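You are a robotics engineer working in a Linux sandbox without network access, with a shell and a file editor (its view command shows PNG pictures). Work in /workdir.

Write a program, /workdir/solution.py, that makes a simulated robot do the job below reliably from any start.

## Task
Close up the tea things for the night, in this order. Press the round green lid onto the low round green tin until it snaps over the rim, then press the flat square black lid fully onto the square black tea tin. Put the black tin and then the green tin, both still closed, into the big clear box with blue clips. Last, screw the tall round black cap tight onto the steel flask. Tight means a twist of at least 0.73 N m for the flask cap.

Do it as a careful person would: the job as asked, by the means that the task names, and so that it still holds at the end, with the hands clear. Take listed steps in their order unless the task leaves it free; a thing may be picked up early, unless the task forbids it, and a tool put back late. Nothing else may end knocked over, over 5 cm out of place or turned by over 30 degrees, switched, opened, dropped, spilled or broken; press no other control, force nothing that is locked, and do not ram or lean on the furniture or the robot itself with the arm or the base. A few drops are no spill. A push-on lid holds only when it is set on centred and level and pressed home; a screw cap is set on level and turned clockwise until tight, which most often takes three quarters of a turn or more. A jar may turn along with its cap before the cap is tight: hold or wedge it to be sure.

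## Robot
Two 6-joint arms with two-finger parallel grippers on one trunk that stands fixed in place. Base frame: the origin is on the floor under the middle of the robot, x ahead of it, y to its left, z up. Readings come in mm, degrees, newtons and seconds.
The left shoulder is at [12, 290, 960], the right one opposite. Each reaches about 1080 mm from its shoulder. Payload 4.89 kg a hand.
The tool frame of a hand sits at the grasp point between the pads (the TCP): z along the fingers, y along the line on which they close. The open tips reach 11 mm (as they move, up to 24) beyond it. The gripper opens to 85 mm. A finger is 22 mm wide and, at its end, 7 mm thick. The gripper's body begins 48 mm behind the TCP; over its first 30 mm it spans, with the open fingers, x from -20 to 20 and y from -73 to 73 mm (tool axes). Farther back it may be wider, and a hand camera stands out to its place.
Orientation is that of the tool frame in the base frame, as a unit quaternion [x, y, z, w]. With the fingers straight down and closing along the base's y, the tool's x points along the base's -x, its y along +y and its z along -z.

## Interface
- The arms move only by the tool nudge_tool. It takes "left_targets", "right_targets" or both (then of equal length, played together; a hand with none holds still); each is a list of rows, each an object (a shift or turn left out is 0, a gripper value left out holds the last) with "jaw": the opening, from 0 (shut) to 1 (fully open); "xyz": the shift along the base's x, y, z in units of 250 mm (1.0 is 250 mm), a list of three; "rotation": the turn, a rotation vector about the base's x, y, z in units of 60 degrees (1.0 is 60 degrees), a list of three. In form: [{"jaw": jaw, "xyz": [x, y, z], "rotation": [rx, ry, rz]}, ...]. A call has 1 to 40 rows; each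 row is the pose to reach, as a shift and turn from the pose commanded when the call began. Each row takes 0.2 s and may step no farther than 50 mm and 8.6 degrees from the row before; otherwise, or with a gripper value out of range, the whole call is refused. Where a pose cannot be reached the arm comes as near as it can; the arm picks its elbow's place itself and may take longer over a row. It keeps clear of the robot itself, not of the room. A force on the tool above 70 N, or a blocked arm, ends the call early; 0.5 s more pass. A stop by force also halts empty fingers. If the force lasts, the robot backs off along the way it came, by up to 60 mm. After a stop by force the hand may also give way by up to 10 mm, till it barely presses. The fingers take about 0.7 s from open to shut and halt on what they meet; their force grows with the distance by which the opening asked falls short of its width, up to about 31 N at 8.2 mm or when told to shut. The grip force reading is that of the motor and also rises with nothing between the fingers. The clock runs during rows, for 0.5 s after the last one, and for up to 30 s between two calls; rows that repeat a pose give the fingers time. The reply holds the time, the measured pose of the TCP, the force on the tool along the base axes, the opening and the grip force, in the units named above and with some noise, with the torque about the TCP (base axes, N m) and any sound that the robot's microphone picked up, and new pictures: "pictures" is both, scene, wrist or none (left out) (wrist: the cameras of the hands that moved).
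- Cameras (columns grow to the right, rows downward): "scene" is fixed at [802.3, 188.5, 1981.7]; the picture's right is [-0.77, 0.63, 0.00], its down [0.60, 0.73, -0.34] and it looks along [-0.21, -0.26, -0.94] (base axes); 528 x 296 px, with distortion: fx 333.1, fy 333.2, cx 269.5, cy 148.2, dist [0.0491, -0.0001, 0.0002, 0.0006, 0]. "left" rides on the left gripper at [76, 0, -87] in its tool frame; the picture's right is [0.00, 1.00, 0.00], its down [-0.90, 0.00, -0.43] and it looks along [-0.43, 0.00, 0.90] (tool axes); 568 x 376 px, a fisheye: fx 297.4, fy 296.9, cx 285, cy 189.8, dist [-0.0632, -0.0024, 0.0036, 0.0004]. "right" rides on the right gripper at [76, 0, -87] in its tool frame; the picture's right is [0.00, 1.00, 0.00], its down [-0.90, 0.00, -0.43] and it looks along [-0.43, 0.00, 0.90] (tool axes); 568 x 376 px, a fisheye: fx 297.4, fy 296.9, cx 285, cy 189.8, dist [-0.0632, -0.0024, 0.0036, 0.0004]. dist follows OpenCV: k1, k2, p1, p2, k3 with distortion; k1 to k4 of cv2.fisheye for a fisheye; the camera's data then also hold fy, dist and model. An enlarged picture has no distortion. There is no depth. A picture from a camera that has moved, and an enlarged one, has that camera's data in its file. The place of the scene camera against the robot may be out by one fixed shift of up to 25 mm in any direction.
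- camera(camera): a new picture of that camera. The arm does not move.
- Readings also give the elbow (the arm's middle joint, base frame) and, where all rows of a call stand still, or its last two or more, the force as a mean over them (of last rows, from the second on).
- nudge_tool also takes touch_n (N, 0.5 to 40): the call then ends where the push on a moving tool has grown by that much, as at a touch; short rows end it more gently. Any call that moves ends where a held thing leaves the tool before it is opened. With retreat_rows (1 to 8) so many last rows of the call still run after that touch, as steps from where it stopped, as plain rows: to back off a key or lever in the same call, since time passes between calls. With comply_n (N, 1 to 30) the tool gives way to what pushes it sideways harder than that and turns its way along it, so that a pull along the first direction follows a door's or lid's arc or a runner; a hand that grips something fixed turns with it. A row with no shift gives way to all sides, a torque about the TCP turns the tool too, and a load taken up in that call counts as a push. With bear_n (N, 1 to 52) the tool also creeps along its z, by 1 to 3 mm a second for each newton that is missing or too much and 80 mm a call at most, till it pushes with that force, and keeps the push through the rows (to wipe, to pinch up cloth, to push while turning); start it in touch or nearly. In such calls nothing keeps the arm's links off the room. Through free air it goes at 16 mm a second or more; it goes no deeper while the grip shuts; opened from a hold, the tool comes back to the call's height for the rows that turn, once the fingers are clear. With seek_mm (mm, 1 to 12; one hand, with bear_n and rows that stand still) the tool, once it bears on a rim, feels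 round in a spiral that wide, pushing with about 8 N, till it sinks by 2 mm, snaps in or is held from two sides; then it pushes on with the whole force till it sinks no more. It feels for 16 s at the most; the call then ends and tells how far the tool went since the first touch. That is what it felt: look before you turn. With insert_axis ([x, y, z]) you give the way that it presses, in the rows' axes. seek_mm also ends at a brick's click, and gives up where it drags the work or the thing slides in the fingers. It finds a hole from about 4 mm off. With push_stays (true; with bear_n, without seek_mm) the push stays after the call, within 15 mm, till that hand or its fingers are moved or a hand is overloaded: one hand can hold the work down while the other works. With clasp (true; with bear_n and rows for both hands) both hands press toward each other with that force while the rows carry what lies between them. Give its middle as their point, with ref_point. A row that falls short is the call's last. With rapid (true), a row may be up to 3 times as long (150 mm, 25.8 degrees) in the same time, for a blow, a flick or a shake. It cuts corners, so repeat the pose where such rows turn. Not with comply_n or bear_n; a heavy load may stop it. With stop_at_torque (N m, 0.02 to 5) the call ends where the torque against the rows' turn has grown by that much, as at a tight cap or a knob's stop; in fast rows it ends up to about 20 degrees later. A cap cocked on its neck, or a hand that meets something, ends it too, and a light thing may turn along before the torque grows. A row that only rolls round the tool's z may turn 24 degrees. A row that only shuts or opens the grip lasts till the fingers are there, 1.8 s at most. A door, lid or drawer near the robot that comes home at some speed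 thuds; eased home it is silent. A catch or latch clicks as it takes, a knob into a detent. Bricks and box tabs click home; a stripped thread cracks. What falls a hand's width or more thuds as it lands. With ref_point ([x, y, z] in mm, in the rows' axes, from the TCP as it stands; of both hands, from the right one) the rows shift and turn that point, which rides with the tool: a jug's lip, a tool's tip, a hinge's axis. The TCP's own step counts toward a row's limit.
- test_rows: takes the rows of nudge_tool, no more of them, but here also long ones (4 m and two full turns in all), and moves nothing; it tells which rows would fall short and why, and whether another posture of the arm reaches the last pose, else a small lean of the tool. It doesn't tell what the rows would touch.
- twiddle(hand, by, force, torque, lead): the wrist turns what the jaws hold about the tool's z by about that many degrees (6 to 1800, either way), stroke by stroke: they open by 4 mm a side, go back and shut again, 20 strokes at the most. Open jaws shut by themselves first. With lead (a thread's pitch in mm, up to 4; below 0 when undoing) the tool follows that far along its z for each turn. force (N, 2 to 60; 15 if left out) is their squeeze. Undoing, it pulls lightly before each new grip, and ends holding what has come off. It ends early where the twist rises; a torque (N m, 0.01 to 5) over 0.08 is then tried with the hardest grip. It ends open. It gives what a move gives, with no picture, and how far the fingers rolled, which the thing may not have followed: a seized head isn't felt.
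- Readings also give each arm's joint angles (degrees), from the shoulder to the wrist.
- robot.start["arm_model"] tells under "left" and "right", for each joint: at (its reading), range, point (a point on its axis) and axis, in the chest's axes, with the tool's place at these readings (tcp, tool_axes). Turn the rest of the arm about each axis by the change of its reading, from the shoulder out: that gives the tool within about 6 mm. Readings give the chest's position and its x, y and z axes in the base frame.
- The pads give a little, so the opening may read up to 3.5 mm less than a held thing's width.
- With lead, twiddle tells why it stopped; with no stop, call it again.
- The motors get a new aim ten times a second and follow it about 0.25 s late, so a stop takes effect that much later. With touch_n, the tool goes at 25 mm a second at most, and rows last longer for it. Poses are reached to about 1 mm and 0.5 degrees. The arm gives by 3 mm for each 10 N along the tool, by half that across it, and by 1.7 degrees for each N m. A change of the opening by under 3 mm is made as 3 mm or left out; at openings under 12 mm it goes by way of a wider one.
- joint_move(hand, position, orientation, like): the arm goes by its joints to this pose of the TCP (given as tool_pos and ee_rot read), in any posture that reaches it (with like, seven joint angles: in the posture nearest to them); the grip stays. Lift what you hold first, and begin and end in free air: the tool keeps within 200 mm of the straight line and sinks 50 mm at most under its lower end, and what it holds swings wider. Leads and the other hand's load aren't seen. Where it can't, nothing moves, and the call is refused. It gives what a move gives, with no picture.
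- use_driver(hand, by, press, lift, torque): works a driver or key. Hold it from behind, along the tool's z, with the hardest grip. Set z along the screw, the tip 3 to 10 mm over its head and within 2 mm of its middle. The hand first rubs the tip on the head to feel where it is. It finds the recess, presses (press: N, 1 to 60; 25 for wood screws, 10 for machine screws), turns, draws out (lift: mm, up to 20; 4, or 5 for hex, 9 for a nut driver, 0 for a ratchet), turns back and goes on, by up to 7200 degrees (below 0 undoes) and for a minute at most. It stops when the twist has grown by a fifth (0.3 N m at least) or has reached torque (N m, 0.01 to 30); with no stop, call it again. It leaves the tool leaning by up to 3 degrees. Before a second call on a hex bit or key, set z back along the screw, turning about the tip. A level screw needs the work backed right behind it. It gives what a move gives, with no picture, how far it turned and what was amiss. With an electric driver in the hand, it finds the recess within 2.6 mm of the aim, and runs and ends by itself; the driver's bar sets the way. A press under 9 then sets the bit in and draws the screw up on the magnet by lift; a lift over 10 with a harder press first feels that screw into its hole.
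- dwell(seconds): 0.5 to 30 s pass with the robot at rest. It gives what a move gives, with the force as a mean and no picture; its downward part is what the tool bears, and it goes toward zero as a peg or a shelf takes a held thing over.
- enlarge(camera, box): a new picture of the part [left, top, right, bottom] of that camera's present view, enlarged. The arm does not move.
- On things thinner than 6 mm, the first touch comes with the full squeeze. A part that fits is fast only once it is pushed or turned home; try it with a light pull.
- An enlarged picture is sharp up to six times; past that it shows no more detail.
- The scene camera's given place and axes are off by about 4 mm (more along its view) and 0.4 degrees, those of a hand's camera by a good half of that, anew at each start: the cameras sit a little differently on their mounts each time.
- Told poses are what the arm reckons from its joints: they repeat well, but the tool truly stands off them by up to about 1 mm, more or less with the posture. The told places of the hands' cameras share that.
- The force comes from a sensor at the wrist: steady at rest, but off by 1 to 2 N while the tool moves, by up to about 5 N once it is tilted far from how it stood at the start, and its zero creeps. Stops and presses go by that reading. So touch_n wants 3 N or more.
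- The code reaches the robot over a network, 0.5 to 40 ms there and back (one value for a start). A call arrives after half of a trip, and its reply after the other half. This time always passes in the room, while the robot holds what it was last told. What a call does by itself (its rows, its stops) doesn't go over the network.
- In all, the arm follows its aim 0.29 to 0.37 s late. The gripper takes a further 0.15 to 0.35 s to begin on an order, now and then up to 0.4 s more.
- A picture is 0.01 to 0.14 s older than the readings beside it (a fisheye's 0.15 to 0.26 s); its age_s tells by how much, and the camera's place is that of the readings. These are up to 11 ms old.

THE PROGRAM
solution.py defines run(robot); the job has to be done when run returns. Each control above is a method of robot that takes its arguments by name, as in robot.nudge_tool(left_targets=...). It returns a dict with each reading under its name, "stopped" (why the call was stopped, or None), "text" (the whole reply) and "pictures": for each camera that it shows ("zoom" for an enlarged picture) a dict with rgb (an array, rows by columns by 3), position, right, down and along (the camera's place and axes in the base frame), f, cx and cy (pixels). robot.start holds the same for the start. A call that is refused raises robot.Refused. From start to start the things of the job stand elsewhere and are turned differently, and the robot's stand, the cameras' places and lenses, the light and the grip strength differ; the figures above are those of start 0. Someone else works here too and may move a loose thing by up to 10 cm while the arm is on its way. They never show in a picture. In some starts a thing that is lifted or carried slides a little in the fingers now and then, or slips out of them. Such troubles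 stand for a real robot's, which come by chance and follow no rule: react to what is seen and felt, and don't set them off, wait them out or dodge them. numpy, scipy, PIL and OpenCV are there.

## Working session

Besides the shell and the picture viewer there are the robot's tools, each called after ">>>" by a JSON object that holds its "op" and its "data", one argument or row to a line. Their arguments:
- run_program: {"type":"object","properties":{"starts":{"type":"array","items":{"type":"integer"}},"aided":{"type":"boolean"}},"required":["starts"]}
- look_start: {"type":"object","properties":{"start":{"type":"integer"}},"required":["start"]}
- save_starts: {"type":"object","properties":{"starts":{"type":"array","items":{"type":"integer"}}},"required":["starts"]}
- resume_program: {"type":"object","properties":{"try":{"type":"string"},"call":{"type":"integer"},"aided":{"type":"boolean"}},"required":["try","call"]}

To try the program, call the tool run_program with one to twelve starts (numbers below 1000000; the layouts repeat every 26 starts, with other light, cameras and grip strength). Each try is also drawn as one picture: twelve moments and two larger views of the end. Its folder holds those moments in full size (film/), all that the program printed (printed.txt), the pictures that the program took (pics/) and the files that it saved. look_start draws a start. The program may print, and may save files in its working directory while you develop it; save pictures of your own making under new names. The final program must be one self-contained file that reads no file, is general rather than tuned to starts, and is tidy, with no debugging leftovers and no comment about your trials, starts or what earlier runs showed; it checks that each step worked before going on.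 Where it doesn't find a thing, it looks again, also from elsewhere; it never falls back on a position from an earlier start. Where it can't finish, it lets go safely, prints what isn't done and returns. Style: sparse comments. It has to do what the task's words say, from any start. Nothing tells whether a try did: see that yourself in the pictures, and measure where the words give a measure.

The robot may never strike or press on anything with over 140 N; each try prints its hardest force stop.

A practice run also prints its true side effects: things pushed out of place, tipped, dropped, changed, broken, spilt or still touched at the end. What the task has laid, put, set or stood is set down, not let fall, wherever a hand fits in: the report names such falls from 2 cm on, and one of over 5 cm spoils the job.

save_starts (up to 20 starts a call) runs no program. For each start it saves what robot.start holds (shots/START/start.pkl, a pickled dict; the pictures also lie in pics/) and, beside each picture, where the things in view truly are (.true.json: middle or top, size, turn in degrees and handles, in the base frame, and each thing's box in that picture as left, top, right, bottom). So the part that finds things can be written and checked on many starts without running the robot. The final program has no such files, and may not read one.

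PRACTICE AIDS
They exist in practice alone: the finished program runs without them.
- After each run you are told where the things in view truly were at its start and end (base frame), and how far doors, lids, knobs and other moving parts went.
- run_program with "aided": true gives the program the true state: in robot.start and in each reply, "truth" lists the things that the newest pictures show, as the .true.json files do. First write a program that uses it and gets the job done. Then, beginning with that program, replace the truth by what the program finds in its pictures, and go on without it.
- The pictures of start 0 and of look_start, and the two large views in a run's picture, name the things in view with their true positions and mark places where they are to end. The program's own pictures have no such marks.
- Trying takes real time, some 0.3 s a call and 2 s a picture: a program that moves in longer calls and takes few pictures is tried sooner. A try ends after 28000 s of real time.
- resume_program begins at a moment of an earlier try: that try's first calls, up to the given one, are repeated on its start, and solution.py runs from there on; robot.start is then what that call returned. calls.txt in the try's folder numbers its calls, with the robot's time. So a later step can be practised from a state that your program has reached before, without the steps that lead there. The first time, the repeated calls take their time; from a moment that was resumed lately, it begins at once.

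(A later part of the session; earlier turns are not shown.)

View /workdir/pics/a.png

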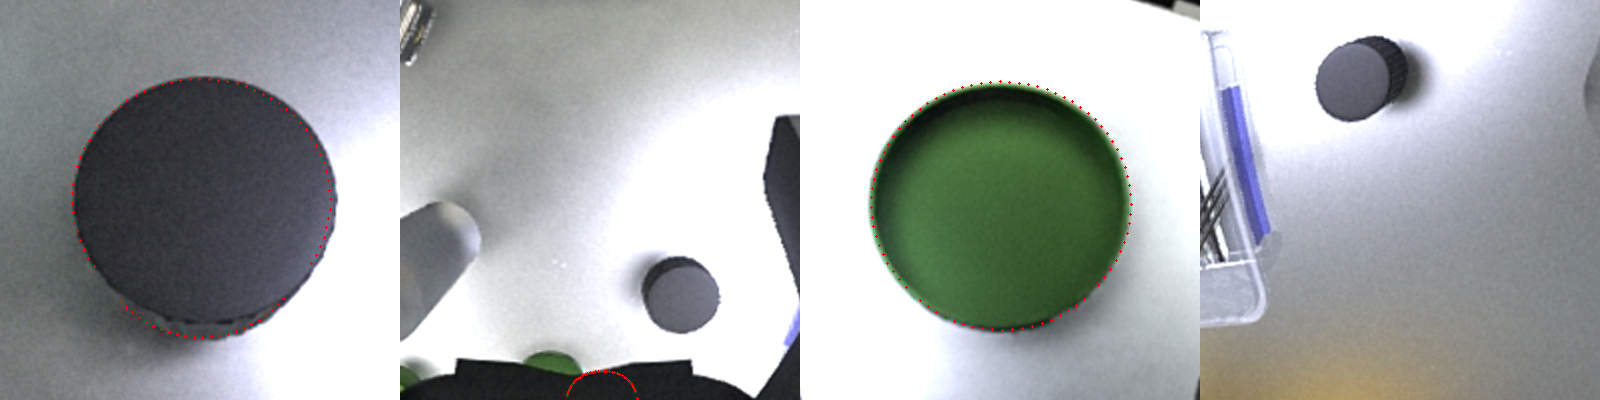

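```bash
cd /workdir; wc -l src/*.py; cat src/00_head.py src/10_things.py src/20_arm.py
```

```text
   36 src/00_head.py
  123 src/10_things.py
  230 src/20_arm.py
   87 src/30_robot.py
  253 src/40_vision.py
  262 src/50_plans.py
  190 src/60_sight.py
  449 src/70_job.py
 1630 total
"""Close the two tea tins, put them into the clip box, and screw the cap onto the flask."""
import copy
import math
from collections import namedtuple
from dataclasses import dataclass, replace

import cv2
import numpy as np
from scipy.ndimage import gaussian_filter1d, map_coordinates
from scipy.optimize import least_squares
from scipy.spatial import ConvexHull
from scipy.spatial.transform import Rotation

HANDS = ("left", "right")
UP = np.array([0.0, 0.0, 1.0])
BENCH = 850.0
BOX_FLOOR = BENCH + 3.7
OPEN = 85.0
RNG = np.random.default_rng(0)


class Trouble(Exception):
    """A step did not go as planned."""


def other(hand):
    return HANDS[hand == "left"]


def wrap(angle, period=360.0):
    return (angle + period / 2) % period - period / 2


def turn2(angle):
    c, s = math.cos(math.radians(angle)), math.sin(math.radians(angle))
    return np.array([[c, -s], [s, c]])


# ---------------------------------------------------------------- things

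@dataclass(frozen=True)
class Shape:
    """An upright prism with a rounded rectangle for its outline (mm)."""
    half_x: float
    half_y: float
    corner: float
    height: float

    @property
    def round(self):
        return self.corner >= self.half_x

    def outline(self, count):
        """Evenly spaced points of the outline, and their outward normals."""
        a, b, c = self.half_x - self.corner, self.half_y - self.corner, self.corner
        angle = np.radians(np.concatenate([np.linspace(q, q + 90, 31) for q in (0, 90, 180, 270)] + [[360]]))
        centre = np.repeat([[a, b], [-a, b], [-a, -b], [a, -b], [a, b]], [31, 31, 31, 31, 1], axis=0)
        points = centre + c * np.c_[np.cos(angle), np.sin(angle)]
        run = np.r_[0, np.cumsum(np.linalg.norm(np.diff(points, axis=0), axis=1) + 1e-9)]
        at = (np.arange(count) + 0.5) / count * run[-1]
        angle = np.interp(at, run, angle)
        points = np.c_[np.interp(at, run, points[:, 0]), np.interp(at, run, points[:, 1])]
        return points, np.c_[np.cos(angle), np.sin(angle)]

    def distance(self, x, y):
        x, y = np.abs(x) - self.half_x + self.corner, np.abs(y) - self.half_y + self.corner
        return np.hypot(np.maximum(x, 0), np.maximum(y, 0)) + np.minimum(np.maximum(x, y), 0) - self.corner


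def disc(diameter, height):
    return Shape(diameter / 2, diameter / 2, diameter / 2, height)


def square(side, corner, height):
    return Shape(side / 2, side / 2, corner, height)


@dataclass(frozen=True)
class Kind:
    body: Shape         # what a finger meets
    rim: Shape          # the top edge that a camera sees, at its height
    colour: str
    hem: Shape = None   # a cover's lower edge, or the inner edge of the box's rim
    depth: float = 0.0  # how far below the top the fingertips grip


KINDS = {
    "green lid": Kind(disc(79, 13), disc(77.1, 12.3), "green", disc(76.6, -0.7), 11),
    "green tin": Kind(disc(72, 44), disc(71.1, 43.6), "green"),
    "closed green tin": Kind(disc(79, 48), disc(77.1, 47.2), "green", disc(76.6, 34.2), 22),
    "black lid": Kind(square(82, 14, 18), square(74.8, 14.8, 17.4), "black", square(77.3, 15.5, 1.1), 16),
    "black tin": Kind(square(74, 12, 113), square(70.6, 13.9, 112.4), "hollow"),
    "closed black tin": Kind(square(82, 14, 116), square(74.8, 14.8, 115.8), "black", square(77.3, 15.5, 99.5), 26),
    "cap": Kind(disc(75, 46), disc(74.8, 44.4), "black", disc(75, 0), 27),
    "flask": Kind(disc(78, 280), disc(47.2, 279), "black"),
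    "closed flask": Kind(disc(78, 307), disc(74.8, 305.4), "black", disc(75, 261), 27),
    "box": Kind(Shape(170, 118, 35, 100), Shape(165, 112.8, 39, 89.5), "clear", Shape(157, 104.7, 34, 89.5)),
}
COVERS = {"green tin": "green lid", "black tin": "black lid", "flask": "cap"}
BOX_INSIDE = Shape(135, 85, 25, 0)
BOX_FLARE = 0.15


@dataclass(frozen=True)
class Thing:
    kind: str
    x: float
    y: float
    yaw: float = 0.0
    foot: float = BENCH

    @property
    def body(self):
        return KINDS[self.kind].body

    @property
    def rim(self):
        return KINDS[self.kind].rim

    @property
    def xy(self):
        return np.array([self.x, self.y])

    @property
    def top(self):
        return self.foot + self.body.height

    @property
    def rim_middle(self):
        return np.array([self.x, self.y, self.foot + self.rim.height])

    def local(self, xy):
        return (xy - self.xy) @ turn2(self.yaw)

    def at(self, xy, **changes):
        return replace(self, x=float(xy[0]), y=float(xy[1]), **changes)

    def beside(self, points):
        """How far the points are from the thing's walls, sideways."""
        return self.body.distance(*np.moveaxis(self.local(points[..., :2]), -1, 0))

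    def distance(self, points):
        side, above = self.beside(points), points[..., 2] - self.top
        return np.hypot(np.maximum(side, 0), np.maximum(above, 0)) + np.minimum(np.maximum(side, above), 0)

    def hull(self, above=-np.inf):
        """Points on the surface."""
        ring = self.body.outline(24)[0] @ turn2(self.yaw).T + self.xy
        levels = np.linspace(max(self.foot, above), self.top, 2 + int(self.body.height // 60))
        return np.concatenate([np.c_[ring, np.full(len(ring), z)] for z in levels])


class OpenBox(Thing):
    """The box as a hand meets it from inside."""

    def beside(self, points):
        inside = BOX_INSIDE.distance(*np.moveaxis(self.local(points[..., :2]), -1, 0))
        rise = np.clip(points[..., 2], BOX_FLOOR, self.top) - BOX_FLOOR
        return np.maximum(super().beside(points), BOX_FLARE * rise - inside)


# ---------------------------------------------------------------- arm geometry
# A pose is (x, y, z, spin, pitch, lean): fingers down, leant about x, pitched about y, spun about z.

FINGERS_DOWN = Rotation.from_quat([0, 1, 0, 0])
SHOULDER = np.array([60.0, 420.0, 960.0])
UPPER_ARM, FOREARM, WRIST_SIDE, WRIST, TOOL = 425.0, 392.0, 134.0, 100.0, 242.0
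JOINT_LOW = np.array([-100, -60, 14, -55, 25, -168])
JOINT_HIGH = np.array([100, 105, 150, 262, 155, 168])
LEAST_ROOM, FAIR_ROOM, AMPLE_ROOM = 4.0, 9.0, 25.0


def mirror(hand):
    return np.array([1.0, 1.0 if hand == "left" else -1.0, 1.0])


def make_pose(xy, z, spin=0.0, pitch=0.0, lean=0.0):
    return np.array([xy[0], xy[1], z, spin, pitch, lean], float)


def raised(pose, dz):
    return pose + [0, 0, dz, 0, 0, 0]


def backed(poses, distance):
    """Drawn back from a grip: upward, or level where the hand grips from the side."""
    spin, level = np.radians(poses[..., 3]), poses[..., 4] > 60
    shift = np.stack([-np.cos(spin) * level, -np.sin(spin) * level, ~level], -1)
    return poses + np.concatenate([distance * shift, 0 * shift], -1)


def rotation(pose):
    return Rotation.from_euler("ZYX", pose[..., 3:] * [1, -1, 1], degrees=True) * FINGERS_DOWN


def pose_of(position, rot):
    return np.r_[position, (rot * FINGERS_DOWN.inv()).as_euler("ZYX", degrees=True) * [1, -1, 1]]


def shoulder(hand):
    return (SHOULDER * mirror(hand))[:2]


def middle_spin(hand, xy):
    """The spin at which the last joint is in the middle of its range."""
    dx, dy = xy - shoulder(hand)
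    sideways = math.asin(WRIST_SIDE / max(math.hypot(dx, dy), 2 * WRIST_SIDE))
    return math.degrees(math.atan2(dy, dx) + mirror(hand)[1] * sideways)


def unwound(hand, pose):
    """The same pose, its spin counted the way that the last joint has to turn to it."""
    middle = middle_spin(hand, pose[:2])
    return np.r_[pose[:3], middle + wrap(pose[3] - middle), pose[4:]]


def tip_reach(opening):
    return 11 + 13 * math.sqrt(max(0.0, 1 - (opening / OPEN) ** 2))


def hand_balls(opening):
    """Balls (x, y, z, radius) that cover the hand, in tool axes: those of the fingers, and the rest."""
    h, tip = opening / 2, tip_reach(opening)
    fingers = [(x, s * (h + out), tip - back, r) for s in (-1, 1) for x in (-7, 7)
               for out, back, r in ((4, 4, 4.5), (4, 13, 5), (7, 24, 7), (9, 35, 9))]
    rest = [(x, s * y, z, 16) for s in (-1, 1) for x in (-7, 7)
            for y, z in ((h + 20, tip - 50), (h / 2 + 41, tip - 70), (58, -82))]
    rest += [(0, y, -68, 21) for y in (-22, 0, 22)]
    rest += [(0, 0, -125, 46), (0, 0, -160, 46), (-42, 0, -101, 30), (82, 0, -98, 27), (55, 0, -112, 20)]
    return np.array(fingers, float), np.array(rest, float)


def arm_links(hand, poses):
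    """For each pose: whether the arm reaches it, the tool's axes, and balls that cover the arm."""
    m = mirror(hand)
    axes = rotation(poses).as_matrix()
    along, across = axes[:, :, 2] * m, axes[:, :, 0] * m
    wrist3 = poses[:, :3] * m - TOOL * along - SHOULDER
    span = np.hypot(wrist3[:, 0], wrist3[:, 1])
    azimuth = np.arctan2(wrist3[:, 1], wrist3[:, 0]) + np.arcsin(np.minimum(WRIST_SIDE / span, 1))
    out = np.c_[np.cos(azimuth), np.sin(azimuth), 0 * azimuth]
    side = np.c_[-out[:, 1], out[:, 0], out[:, 2]]
    link = np.cross(along, side)
    sine = np.linalg.norm(link, axis=1) + 1e-9
    link /= sine[:, None]
    wrist2 = wrist3 - WRIST * link
    a, b = (wrist2 * out).sum(1), wrist2[:, 2]
    bend = np.arccos(np.clip((a * a + b * b - UPPER_ARM ** 2 - FOREARM ** 2) / (2 * UPPER_ARM * FOREARM), -1, 1))
    lift = np.arctan2(a, b) - np.arctan2(FOREARM * np.sin(bend), UPPER_ARM + FOREARM * np.cos(bend))
    nod = np.arctan2(link[:, 2], (link * out).sum(1)) + lift + bend
    roll = np.arctan2((np.cross(link, across) * along).sum(1), -(link * across).sum(1))
    joints = np.degrees(np.c_[-azimuth, lift, bend, nod, np.arctan2(sine, -(side * along).sum(1)), roll])
    reached = ((joints > JOINT_LOW) & (joints < JOINT_HIGH)).all(1) & (span > 260)
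    elbow = UPPER_ARM * (np.sin(lift)[:, None] * out + np.cos(lift)[:, None] * UP)
    wrist1 = wrist2 + WRIST_SIDE * side
    limbs = [(-138 * side, elbow - 138 * side, 6, 70), (elbow - 150 * side, elbow + 10 * side, 3, 72),
             (elbow - 7 * side, wrist1 - 7 * side, 10, 54), (wrist1 + 22 * side, wrist2, 5, 54),
             (wrist2 - 25 * link, wrist3, 4, 54), (wrist3 - 35 * along, wrist3 + 50 * along, 3, 52)]
    centres = np.stack([p + (q - p) * t for p, q, count, _ in limbs for t in np.linspace(0, 1, count)], 1)
    radii = np.concatenate([np.full(count, float(r)) for _, _, count, r in limbs])
    return reached, axes, (centres + SHOULDER) * m, radii


def robot_balls(hand, poses, balls):
    reached, axes, centres, radii = arm_links(hand, poses)
    tool = poses[:, None, :3] + balls[:, :3] @ axes.transpose(0, 2, 1)
    return reached, np.concatenate([tool, centres], 1), np.r_[balls[:, 3], radii]


def sampled(corners, step=20.0):
    """Poses along straight legs, about a step apart; a degree counts as 3 mm."""
    poses = [corners[0][None]]
    for a, b in zip(corners, corners[1:]):
        count = max(1, math.ceil(leg_length(a, b) / step))
        poses.append(a + (b - a) * np.arange(1, count + 1)[:, None] / count)
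    return np.concatenate(poses)


def leg_length(a, b):
    return np.linalg.norm((b - a) * [1, 1, 1, 3, 3, 3], axis=-1)


class Space:
    """The room as one arm meets it. Well beyond the `fence` the bench counts as full of tall things."""

    def __init__(self, hand, things, fence, other_pose, load=None, target=None):
        self.hand, self.things, self.fence, self.target = hand, list(things), fence, target
        fingers, rest = hand_balls(OPEN)
        carried = np.zeros((0, 4)) if load is None else np.c_[load, np.zeros(len(load))]
        self.balls = np.concatenate([fingers, carried, rest])
        self.touching, self.in_hand = len(fingers) + len(carried), len(self.balls)
        _, centres, radii = robot_balls(other(hand), other_pose[None], rest)
        self.other = centres[0], radii

    def gaps(self, poses, bench=False):
        """The least gap at each pose (-inf out of reach). The fingers and their load may touch the
        target, and the bench too unless `bench` is set."""
        poses = np.atleast_2d(poses)
        reached, centres, radii = robot_balls(self.hand, poses, self.balls)
        gap = centres[..., 2] - BENCH
        if not bench:
            gap[:, :self.touching] = np.inf
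        if self.fence is not None:
            beyond = (centres[..., :2] @ self.fence[:, :2].T + self.fence[:, 2]).max(2)
            gap = np.minimum(gap, np.maximum(200 - beyond, centres[..., 2] - BENCH - 320))
        for thing in self.things:
            gap = np.minimum(gap, thing.distance(centres))
        if self.target is not None:
            gap[:, self.in_hand - 5:] = np.minimum(gap, self.target.distance(centres))[:, self.in_hand - 5:]
        gap = (gap - radii).min(1)
        theirs, their_radii = self.other
        ours, our_radii = centres[:, radii > 8], radii[radii > 8]
        apart = (ours ** 2).sum(2)[..., None] - 2 * ours @ theirs.T + (theirs ** 2).sum(1)
        gap = np.minimum(gap, (np.sqrt(np.abs(apart)) - their_radii - our_radii[:, None]).min((1, 2)) - 10)
        return np.where(reached, gap, -np.inf)

    def easiest(self, poses, run_up, near=None):
        """Of these poses, each entered straight from `run_up` away, the one with most room: (room, pose)."""
        poses = np.array([unwound(self.hand, pose) for pose in poses])
        room = np.min([self.gaps(backed(poses, share * run_up)) for share in (0, 0.5, 1)], 0)
        room = np.minimum(room, AMPLE_ROOM)
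        spin = middle_spin(self.hand, poses[0, :2]) if near is None else near[3]
        best = np.argmax(room - 0.03 * np.abs(poses[:, 3] - spin))
        return room[best], poses[best]


Way = namedtuple("Way", "cost corners")


class Router:
    """Finds a short, clear way between two poses. Legs grow from both ends, at first upward and toward
    the shoulder and then at random, until two of them can be joined."""

    def __init__(self, space, start, goal, climb_cost):
        self.space, self.climb_cost = space, climb_cost
        self.ends = np.array([unwound(space.hand, start), unwound(space.hand, goal)])
        self.end_gaps = space.gaps(self.ends, bench=True)
        self.low, self.high = sorted(self.ends[:, 2])

    def length(self, a, b):
        climb = np.abs(np.maximum(a[..., 2], self.high) - np.maximum(b[..., 2], self.high))
        return leg_length(a, b) + 15 + self.climb_cost * climb / 2

    def cost(self, a, b):
        """A leg's length, and more where it passes close to something. Near the ends it may be as close as they are."""
        poses = sampled([a, b])[1:]
        gaps = self.space.gaps(poses, bench=True)
        need = (self.end_gaps - 1 + 0.06 * leg_length(poses[:, None], self.ends)).min(1)
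        if (gaps < np.clip(need, -40, 12)).any():
            return np.inf
        return self.length(a, b) + 0.08 * (np.clip(28 - gaps, 0, 40) ** 2).sum()

    def plain_steps(self, tree):
        pose = tree[0].corners[0]
        inward = shoulder(self.space.hand) - pose[:2]
        for z in self.low + np.array([25, 50, 90, 140, 200, 270, 340]):
            for pull in (0, 120) if z > pose[2] else ():
                yield tree[0], np.r_[pose[:2] + pull * inward / np.linalg.norm(inward), z, pose[3:]]

    def random_steps(self, tree):
        lures = [*self.ends, PARKED[self.space.hand]]
        for _ in range(60):
            way, span = tree[RNG.integers(len(tree))], RNG.choice([15, 40, 100])
            share = np.repeat(RNG.choice([0, 0, 0.3, 0.6, 1], 4), [2, 1, 1, 2])
            step = way.corners[-1] + share * (RNG.choice(lures) - way.corners[-1])
            step += span * RNG.normal([0, 0, 0.5, 0, 0, 0], [1, 1, 1, 0.2, 0, 0])
            yield way, raised(step, max(self.low - step[2], 0))

    def find(self):
        """The corners of the way, or None."""
        outward, inward = trees = [[Way(0.0, [end])] for end in self.ends]
        best, tried = Way(np.inf, None), set()
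        for growth in range(12 if self.end_gaps[1] > -np.inf else 0):
            for tree in trees:
                for way, step in self.random_steps(tree) if growth else self.plain_steps(tree):
                    longer = Way(way.cost + self.cost(way.corners[-1], step), way.corners + [step])
                    if longer.cost < best.cost:
                        tree.append(longer)
            tips = [np.array([way.corners[-1] for way in tree]) for tree in trees]
            so_far = np.add.outer(*([way.cost for way in tree] for tree in trees))
            bounds = so_far + self.length(tips[0][:, None], tips[1])
            pairs = zip(*np.unravel_index(bounds.argsort(None), bounds.shape))
            for i, j in [pair for pair in pairs if pair not in tried][:250]:
                tried.add((i, j))
                if bounds[i, j] < best.cost and (cost := so_far[i, j] + self.cost(tips[0][i], tips[1][j])) < best.cost:
                    best = Way(cost, outward[i].corners + inward[j].corners[::-1])
            if best.cost < self.length(*self.ends) + 250 or best.corners and growth >= 2:
                break
        return best.corners
```

```bash
cd /workdir; cat src/30_robot.py src/50_plans.py
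```

```text
# ---------------------------------------------------------------- the robot's calls

class Body:
    """Sends motions and keeps the newest readings."""

    def __init__(self, robot):
        self.robot = robot
        self.readings = dict(robot.start)
        self.snaps = 0
        self.aim = {hand: self.pose(hand) for hand in HANDS}

    def call(self, name, **args):
        try:
            reply = getattr(self.robot, name)(**args)
        except self.robot.Refused as refusal:
            raise Trouble(f"{name} was refused: {refusal}") from refusal
        self.readings.update(reply)
        self.snaps += "heard: snap" in reply["text"]
        return reply

    def pose(self, hand):
        rot = Rotation.from_quat(self.readings[f"{hand}_ee_rot"])
        return unwound(hand, pose_of(self.readings[f"{hand}_tool_pos"], rot))

    def width(self, hand):
        return self.readings[f"{hand}_grip_width"]

    def play(self, hand, poses, jaw=None, **options):
        """One call through the poses."""
        origin, back = self.aim[hand][:3], rotation(self.aim[hand]).inv()
        rows = [{"xyz": ((pose[:3] - origin) / 250).tolist(),
                 "rotation": ((rotation(pose) * back).as_rotvec(degrees=True) / 60).tolist(),
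                 **({} if jaw is None else {"jaw": jaw})} for pose in poses]
        reply = self.call("nudge_tool", **{f"{hand}_targets": rows}, **options)
        self.aim[hand] = self.pose(hand) if reply["stopped"] or "bear_n" in options else unwound(hand, poses[-1])
        return reply

    def follow(self, hand, corners, step=36.0, **options):
        """Go along straight legs, easing into and out of each."""
        poses, at = [], self.aim[hand]
        for corner in corners:
            corner = unwound(hand, corner)
            d = corner - at
            steps = max(np.linalg.norm(d[:3]) / step, np.abs(d[3:]).sum() / min(8.0, step / 4))
            speeds = np.r_[0.4, np.ones(max(0, math.ceil(steps - 0.8))), 0.4]
            poses += [at + d * t for t in np.cumsum(speeds) / speeds.sum()]
            at = corner
        poses += [at, at]
        while poses:
            count = min(len(poses), 40)
            swing = np.abs(np.array(poses[:count])[:, 3:] - self.aim[hand][3:]).sum(1)
            count = max(1, int((np.maximum.accumulate(swing) < 170).sum()))
            reply = self.play(hand, poses[:count], **options)
            if reply["stopped"]:
                raise Trouble(f"the {hand} arm was {reply['stopped']}")
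            poses = poses[count:]
        if np.linalg.norm(self.pose(hand)[:3] - at[:3]) > 8:
            self.aim[hand] = self.pose(hand)
            raise Trouble(f"the {hand} arm fell short")

    def settle(self, hand, pose, within=0.35):
        """Trim the aim until the measured pose is the wanted one."""
        for _ in range(4):
            now = self.pose(hand)
            shift, turn = pose[:3] - now[:3], rotation(pose) * rotation(now).inv()
            if np.linalg.norm(shift[:2]) < within and math.degrees(turn.magnitude()) < 1.5 * within:
                break
            aim = self.aim[hand]
            self.play(hand, [pose_of(aim[:3] + 0.8 * shift, turn ** 0.8 * rotation(aim))] * 2)

    def feel(self, hand, shift, force, step=4.0):
        """Move straight until the push has grown by `force`; tells whether it did."""
        count = min(40, max(1, math.ceil(np.linalg.norm(shift) / step)))
        poses = [self.aim[hand] + np.r_[shift, 0, 0, 0] * (i + 1) / count for i in range(count)]
        stopped = self.play(hand, poses, touch_n=force)["stopped"]
        if stopped and "left the tool" in stopped:
            raise Trouble(f"the {hand} arm was {stopped}")
        return bool(stopped)

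    def jaws(self, hand, opening):
        self.play(hand, [self.aim[hand]] * 3, jaw=opening / OPEN)
        return self.width(hand)

    def weight(self, hand):
        return -self.call("dwell", seconds=0.5)[f"{hand}_mean force"][2]


# ---------------------------------------------------------------- plans

PARKED = {hand: make_pose((np.array([300, 560, 0]) * mirror(hand))[:2], 1250) for hand in HANDS}
PITCHES = (0, 12, -12, 24, -24, 36, -36)
SIDE_RUN_UP, FLASK_GRIP = 90.0, 195.0
SHUT_TIP, TURN_RISE = 24.0, 65.0


def closed(thing):
    return replace(thing, kind="closed " + thing.kind)


def seat(vessel, cover):
    """A vessel's cover as it sits when it is home."""
    return replace(vessel, kind=cover, foot=closed(vessel).top - KINDS[cover].body.height)


def yaws(thing):
    return np.arange(0, 360, 15.0) if thing.body.round else thing.yaw + np.arange(0, 360, 90.0)


def grips(thing, pitch):
    """The poses that hold a thing from above."""
    slant = math.radians(pitch)
    z = thing.top - KINDS[thing.kind].depth + 11 * (math.cos(slant) + abs(math.sin(slant)))
    return np.array([make_pose(thing.xy, z, spin, pitch) for spin in yaws(thing)])


def presses(thing, pitch):
    """The poses that put the shut fingertips on the middle of a thing's top."""
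    poses = np.array([make_pose(thing.xy, thing.top, spin, pitch) for spin in range(0, 360, 15)])
    poses[:, :3] -= rotation(poses).apply([11 * np.sign(pitch), 0, SHUT_TIP])
    return poses


def side_grips(flask):
    return np.array([make_pose(flask.xy - 2 * turn2(spin)[:, 0], flask.foot + FLASK_GRIP, spin, 76)
                     for spin in np.arange(-90, 91, 7.5)])


def stroke_limits(hand, xy):
    """The highest and the lowest spin that the wrist can comfortably take here."""
    middle = middle_spin(hand, xy)
    return middle + 158, middle - 158


class Hold:
    """A thing in a hand: its axes and the middle of its rim, in tool axes."""

    def __init__(self, name, thing, pose):
        self.name, self.origin = name, thing
        back = rotation(pose).inv()
        self.turn = back.as_matrix() @ turn3(thing.yaw)
        self.middle = back.apply(thing.rim_middle - pose[:3]) * [1, 0, 1]
        self.as_gripped = self.turn, self.middle

    def hull(self):
        return Thing(self.origin.kind, 0, 0, 0, -self.origin.rim.height).hull() @ self.turn.T + self.middle

    def thing(self, pose):
        """Where the thing is with the hand at this pose."""
        middle, axes = pose[:3] + rotation(pose).apply(self.middle), rotation(pose).as_matrix() @ self.turn
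        yaw = math.degrees(math.atan2(axes[1, 0], axes[0, 0]))
        return self.origin.at(middle, yaw=yaw, foot=middle[2] - self.origin.rim.height)

    def placings(self, goal):
        """The poses that stand the thing level at the goal."""
        turns = [Rotation.from_matrix(turn3(yaw) @ self.turn.T) for yaw in yaws(goal)]
        return np.array([pose_of(goal.rim_middle - turn.apply(self.middle), turn) for turn in turns])


class World:
    """Where the things are believed to be, and how the arms can get at them."""

    def __init__(self):
        self.things, self.fence, self.work_area = {}, None, None

    def mark_out(self):
        """Bound the part of the bench that is known to be bare. Its edge may lie just before the nearest thing."""
        places = [thing.xy for thing in self.things.values()]
        front = min(x for x, _ in places)
        sides = ConvexHull(places + [(front - 1, y) for _, y in places]).equations - [0, 0, 30]
        self.work_area = np.r_[sides, [[-1, 0, front + 10]]]
        self.fence = ConvexHull(places + [(0, 700), (0, -700)]).equations

    def changed(self, name, thing):
        world = copy.copy(self)
        world.things = {**self.things, name: thing}
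        return world

    def space(self, hand, other_pose=None, load=None, without=(), target=None, open_box=False):
        things = [OpenBox(**vars(thing)) if open_box and name == "box" else thing
                  for name, thing in self.things.items() if name not in without]
        return Space(hand, things, self.fence, PARKED[other(hand)] if other_pose is None else other_pose, load, target)

    def access(self, hand, poses, thing, without, other_pose=None, near=None):
        """The easiest of the poses at a thing, and the room that it leaves."""
        space = self.space(hand, other_pose, without=without, target=thing, open_box=True)
        return space.easiest(poses, SIDE_RUN_UP if poses[0, 4] > 60 else self.run_up(thing) + 35, near)

    def run_up(self, thing):
        """How far a thing has to rise to be clear of what it stands in or on."""
        return 15 + max([0] + [t.top - thing.foot for t in self.things.values() if t.beside(thing.xy) < 0 and t.kind != thing.kind])

    def carry(self, name, goal, onto=None):
        """The best (room, hand, pitch) for taking a thing to a goal in one grip."""
        thing, best, best_merit = self.things[name], (-np.inf, None, 0), -np.inf
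        slant_cost = 1.5 if thing.body.height < 20 else 0.4  # slanted pads catch little of a flat lid
        for pitch in PITCHES:
            for hand in HANDS:
                room = self.access(hand, grips(thing, pitch), thing, [name])[0]
                if room >= LEAST_ROOM:
                    room = min(room, self.access(hand, grips(goal, pitch), goal, [name, onto])[0])
                stretch = max(np.linalg.norm(t.xy - shoulder(hand)) for t in (thing, goal))
                merit = room - slant_cost * abs(pitch) - 0.004 * stretch
                if room >= LEAST_ROOM and merit > best_merit:
                    best, best_merit = (room, hand, pitch), merit
        return best

    def free_spots(self, name, margin):
        """Bare places on the bench among the things, the nearest first."""
        thing = self.things[name]
        grid = np.mgrid[300:1000:20, -400:600:20].reshape(2, -1).T.astype(float)
        free = (grid @ self.work_area[:, :2].T + self.work_area[:, 2]).max(1) < 0
        for neighbour in self.things.keys() - {name}:
            free &= self.things[neighbour].beside(grid) > thing.body.half_x + margin
        return [thing.at(xy, foot=BENCH) for xy in sorted(grid[free], key=lambda xy: np.linalg.norm(xy - thing.xy))]

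    def elsewhere(self, name, serves):
        """The nearest place for a thing that is in the way, such that the world then `serves`."""
        for spot in self.free_spots(name, 50)[::3]:
            if serves(self.changed(name, spot)):
                return spot
        raise Trouble(f"there is no place where the {name} is out of the way")

    def in_reach(self, thing, without):
        return any(self.access(hand, grips(thing, pitch), thing, without)[0] >= FAIR_ROOM
                   for pitch in PITCHES for hand in HANDS)

    def flask_access(self, hand):
        flask = self.things["flask"]
        return self.access(hand, side_grips(flask), flask, ["flask"])

    def cap_room(self, hand, other_pose):
        cap = self.things.get("cap")
        return AMPLE_ROOM if cap is None else self.access(hand, grips(cap, 0), cap, ["cap"], other_pose)[0]

    def relay(self, name, goal, onto=None):
        """A place to set a thing down on its way to a goal that no single grip serves."""
        best, best_merit = None, -np.inf
        detour = [(np.linalg.norm(spot.xy - self.things[name].xy) + np.linalg.norm(spot.xy - goal.xy), spot)
                  for spot in self.free_spots(name, 45)]
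        for length, spot in sorted(detour, key=lambda pair: pair[0])[:180:2]:
            if AMPLE_ROOM - 0.05 * length < best_merit:
                break
            second, _, pitch = self.changed(name, spot).carry(name, goal, onto)
            if second >= LEAST_ROOM:
                first, _, first_pitch = self.carry(name, spot)
                merit = (first + second) / 2 - 0.4 * (abs(pitch) + abs(first_pitch)) - 0.05 * length
                if merit > best_merit:
                    best, best_merit = spot, merit
        return best

    def turnover(self, name, hands=HANDS):
        """The best (room, hand, poses) for turning a cover over by two quarter turns about the pads:
        from the bench onto its edge and, with a new grip, from its edge onto the bench."""
        cover, options = self.things[name], []
        edge = cover.foot + cover.body.half_x
        for hand in hands:
            space = self.space(hand, without=[name])
            for first, last in zip(grips(cover, -50), grips(cover, 30)):
                first, last = unwound(hand, first), unwound(hand, last)
                across = (first[2] + last[2] - cover.foot - cover.top) * turn2(first[3])[:, 0]
                poses = [first, make_pose(cover.xy, edge, first[3], 40),
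                         make_pose(cover.xy + across, edge, first[3], -60), last]
                way = sampled([raised(pose, dz) for pose in poses for dz in (TURN_RISE, 0, TURN_RISE)])
                options.append((space.gaps(way).min(), hand, poses))
        return max(options, key=lambda option: option[0])

    def flask_station(self, holders):
        """The hand that holds the flask, its grip there, and where the flask stands to be capped."""
        flask, best, best_merit = self.things["flask"], None, -np.inf
        for holder in holders:
            turner = other(holder)
            at_home = self.flask_access(holder)[0]
            for spot in [flask] + self.free_spots("flask", 50) if at_home >= LEAST_ROOM else []:
                cost = 0.04 * np.linalg.norm(spot.xy - flask.xy)
                if at_home - cost < best_merit:
                    break
                spins = np.linspace(*stroke_limits(turner, spot.xy), 12)
                turning = np.array([make_pose(spot.xy, spot.foot + z, spin) for z in (290, 372) for spin in spins])
                if not arm_links(turner, turning)[0].all():
                    continue
                staged = self.changed("flask", spot)
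                room, grip = staged.flask_access(holder)
                room = min(room, at_home, self.space(turner, grip, without=["flask"]).gaps(turning).min())
                if room >= LEAST_ROOM:
                    at_cap = staged.cap_room(turner, grip)
                    cost += max(room - at_cap, 0) if at_cap >= LEAST_ROOM else 60
                if room >= LEAST_ROOM and room - cost > best_merit:
                    best, best_merit = (holder, grip, spot), room - cost
        if best is None:
            raise Trouble("there is no place where both hands get at the flask")
        return best

    def viewpoint(self, space, name, near, scale=1.0, high=False, hold=None):
        """A pose near `near` from which the hand's camera has a clear view of a thing's rim. The thing
        shows `high` in the picture if that is asked for, or if what the hand holds fills the rest."""
        thing, high = self.things[name], high or hold is not None
        turns = np.array([[0, 0, 0, near[3] + spin, pitch, 0] for spin in range(-180, 180, 15)
                          for pitch in (*PITCHES, 48, -48)], float)
        ways = rotation(turns)
        tipped = 0 if hold is None else np.degrees(np.arccos(np.minimum(ways.apply(hold.turn[:, 2])[:, 2], 1)))
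        others = [t for n, t in self.things.items() if n != name and t.top > thing.top]
        best, best_cost = None, np.inf
        for farther in (1.0, 1.25, 1.6):
            if name == "box":
                depth, aside = math.sqrt(scale) * farther * (360 if high else 290), 0.2 if high else 0.33
            else:
                depth, aside = scale * farther * (187 if high else 165), 0.1 if high else 0.3
            sight = np.array([-aside * depth, 0, depth])
            poses = turns + np.c_[thing.rim_middle - ways.apply(LENS + sight), np.zeros((len(turns), 3))]
            poses = np.array([unwound(space.hand, pose) for pose in poses])
            rays = -ways.apply(sight)
            slant = np.degrees(np.arccos(rays[:, 2] / np.linalg.norm(sight)))
            gaps = space.gaps(poses, bench=True)
            cost = np.maximum(slant - 20, 0) + 2 * np.maximum(AMPLE_ROOM + 5 - gaps, 0) + 40 * (farther - 1)
            cost += 0.05 * leg_length(poses, near) + np.maximum(tipped - 13, 0)
            for neighbour in others:
                line = thing.rim_middle + rays[:, None] * np.array([0.1, 0.3, 0.5, 0.7])[:, None]
                cost += np.maximum(35 - neighbour.distance(line).min(1), 0)
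            cost[gaps < 10] = np.inf
            if cost.min() < best_cost:
                best, best_cost = poses[cost.argmin()], cost.min()
        if best is None:
            raise Trouble(f"there is no place from which to look at the {name}")
        return best

    def box_spot(self, name, floor):
        """Where a tin goes in the box, in the box's axes."""
        body, box = KINDS[name].body, self.things["box"]
        grid = np.mgrid[-120:121:4, -60:61:3].reshape(2, -1).T.astype(float)
        fits = BOX_INSIDE.distance(*np.moveaxis(grid[:, None] + body.outline(24)[0], -1, 0)).max(1) < -2
        for neighbour in self.things.keys() - {name, "box"}:
            fits &= self.things[neighbour].beside(box.xy + grid @ turn2(box.yaw).T) > body.half_x + 13
        places = sorted(grid[fits], key=lambda place: floor.cost(place, body))
        for least in (FAIR_ROOM, LEAST_ROOM):
            for place in places[:500]:
                goal = self.in_box(name, place)
                if any(self.access(hand, grips(goal, 0), goal, [name])[0] >= least for hand in HANDS):
                    return place
        raise Trouble(f"there is no room in the box for the {name}")

    def boxed(self, thing):
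        """Whether a thing is within the box's walls."""
        return "box" in self.things and BOX_INSIDE.distance(*self.things["box"].local(thing.xy)) < -15

    def in_box(self, name, offset):
        box = self.things["box"]
        return Thing("closed " + name, *(box.xy + turn2(box.yaw) @ offset), box.yaw, BOX_FLOOR)
```

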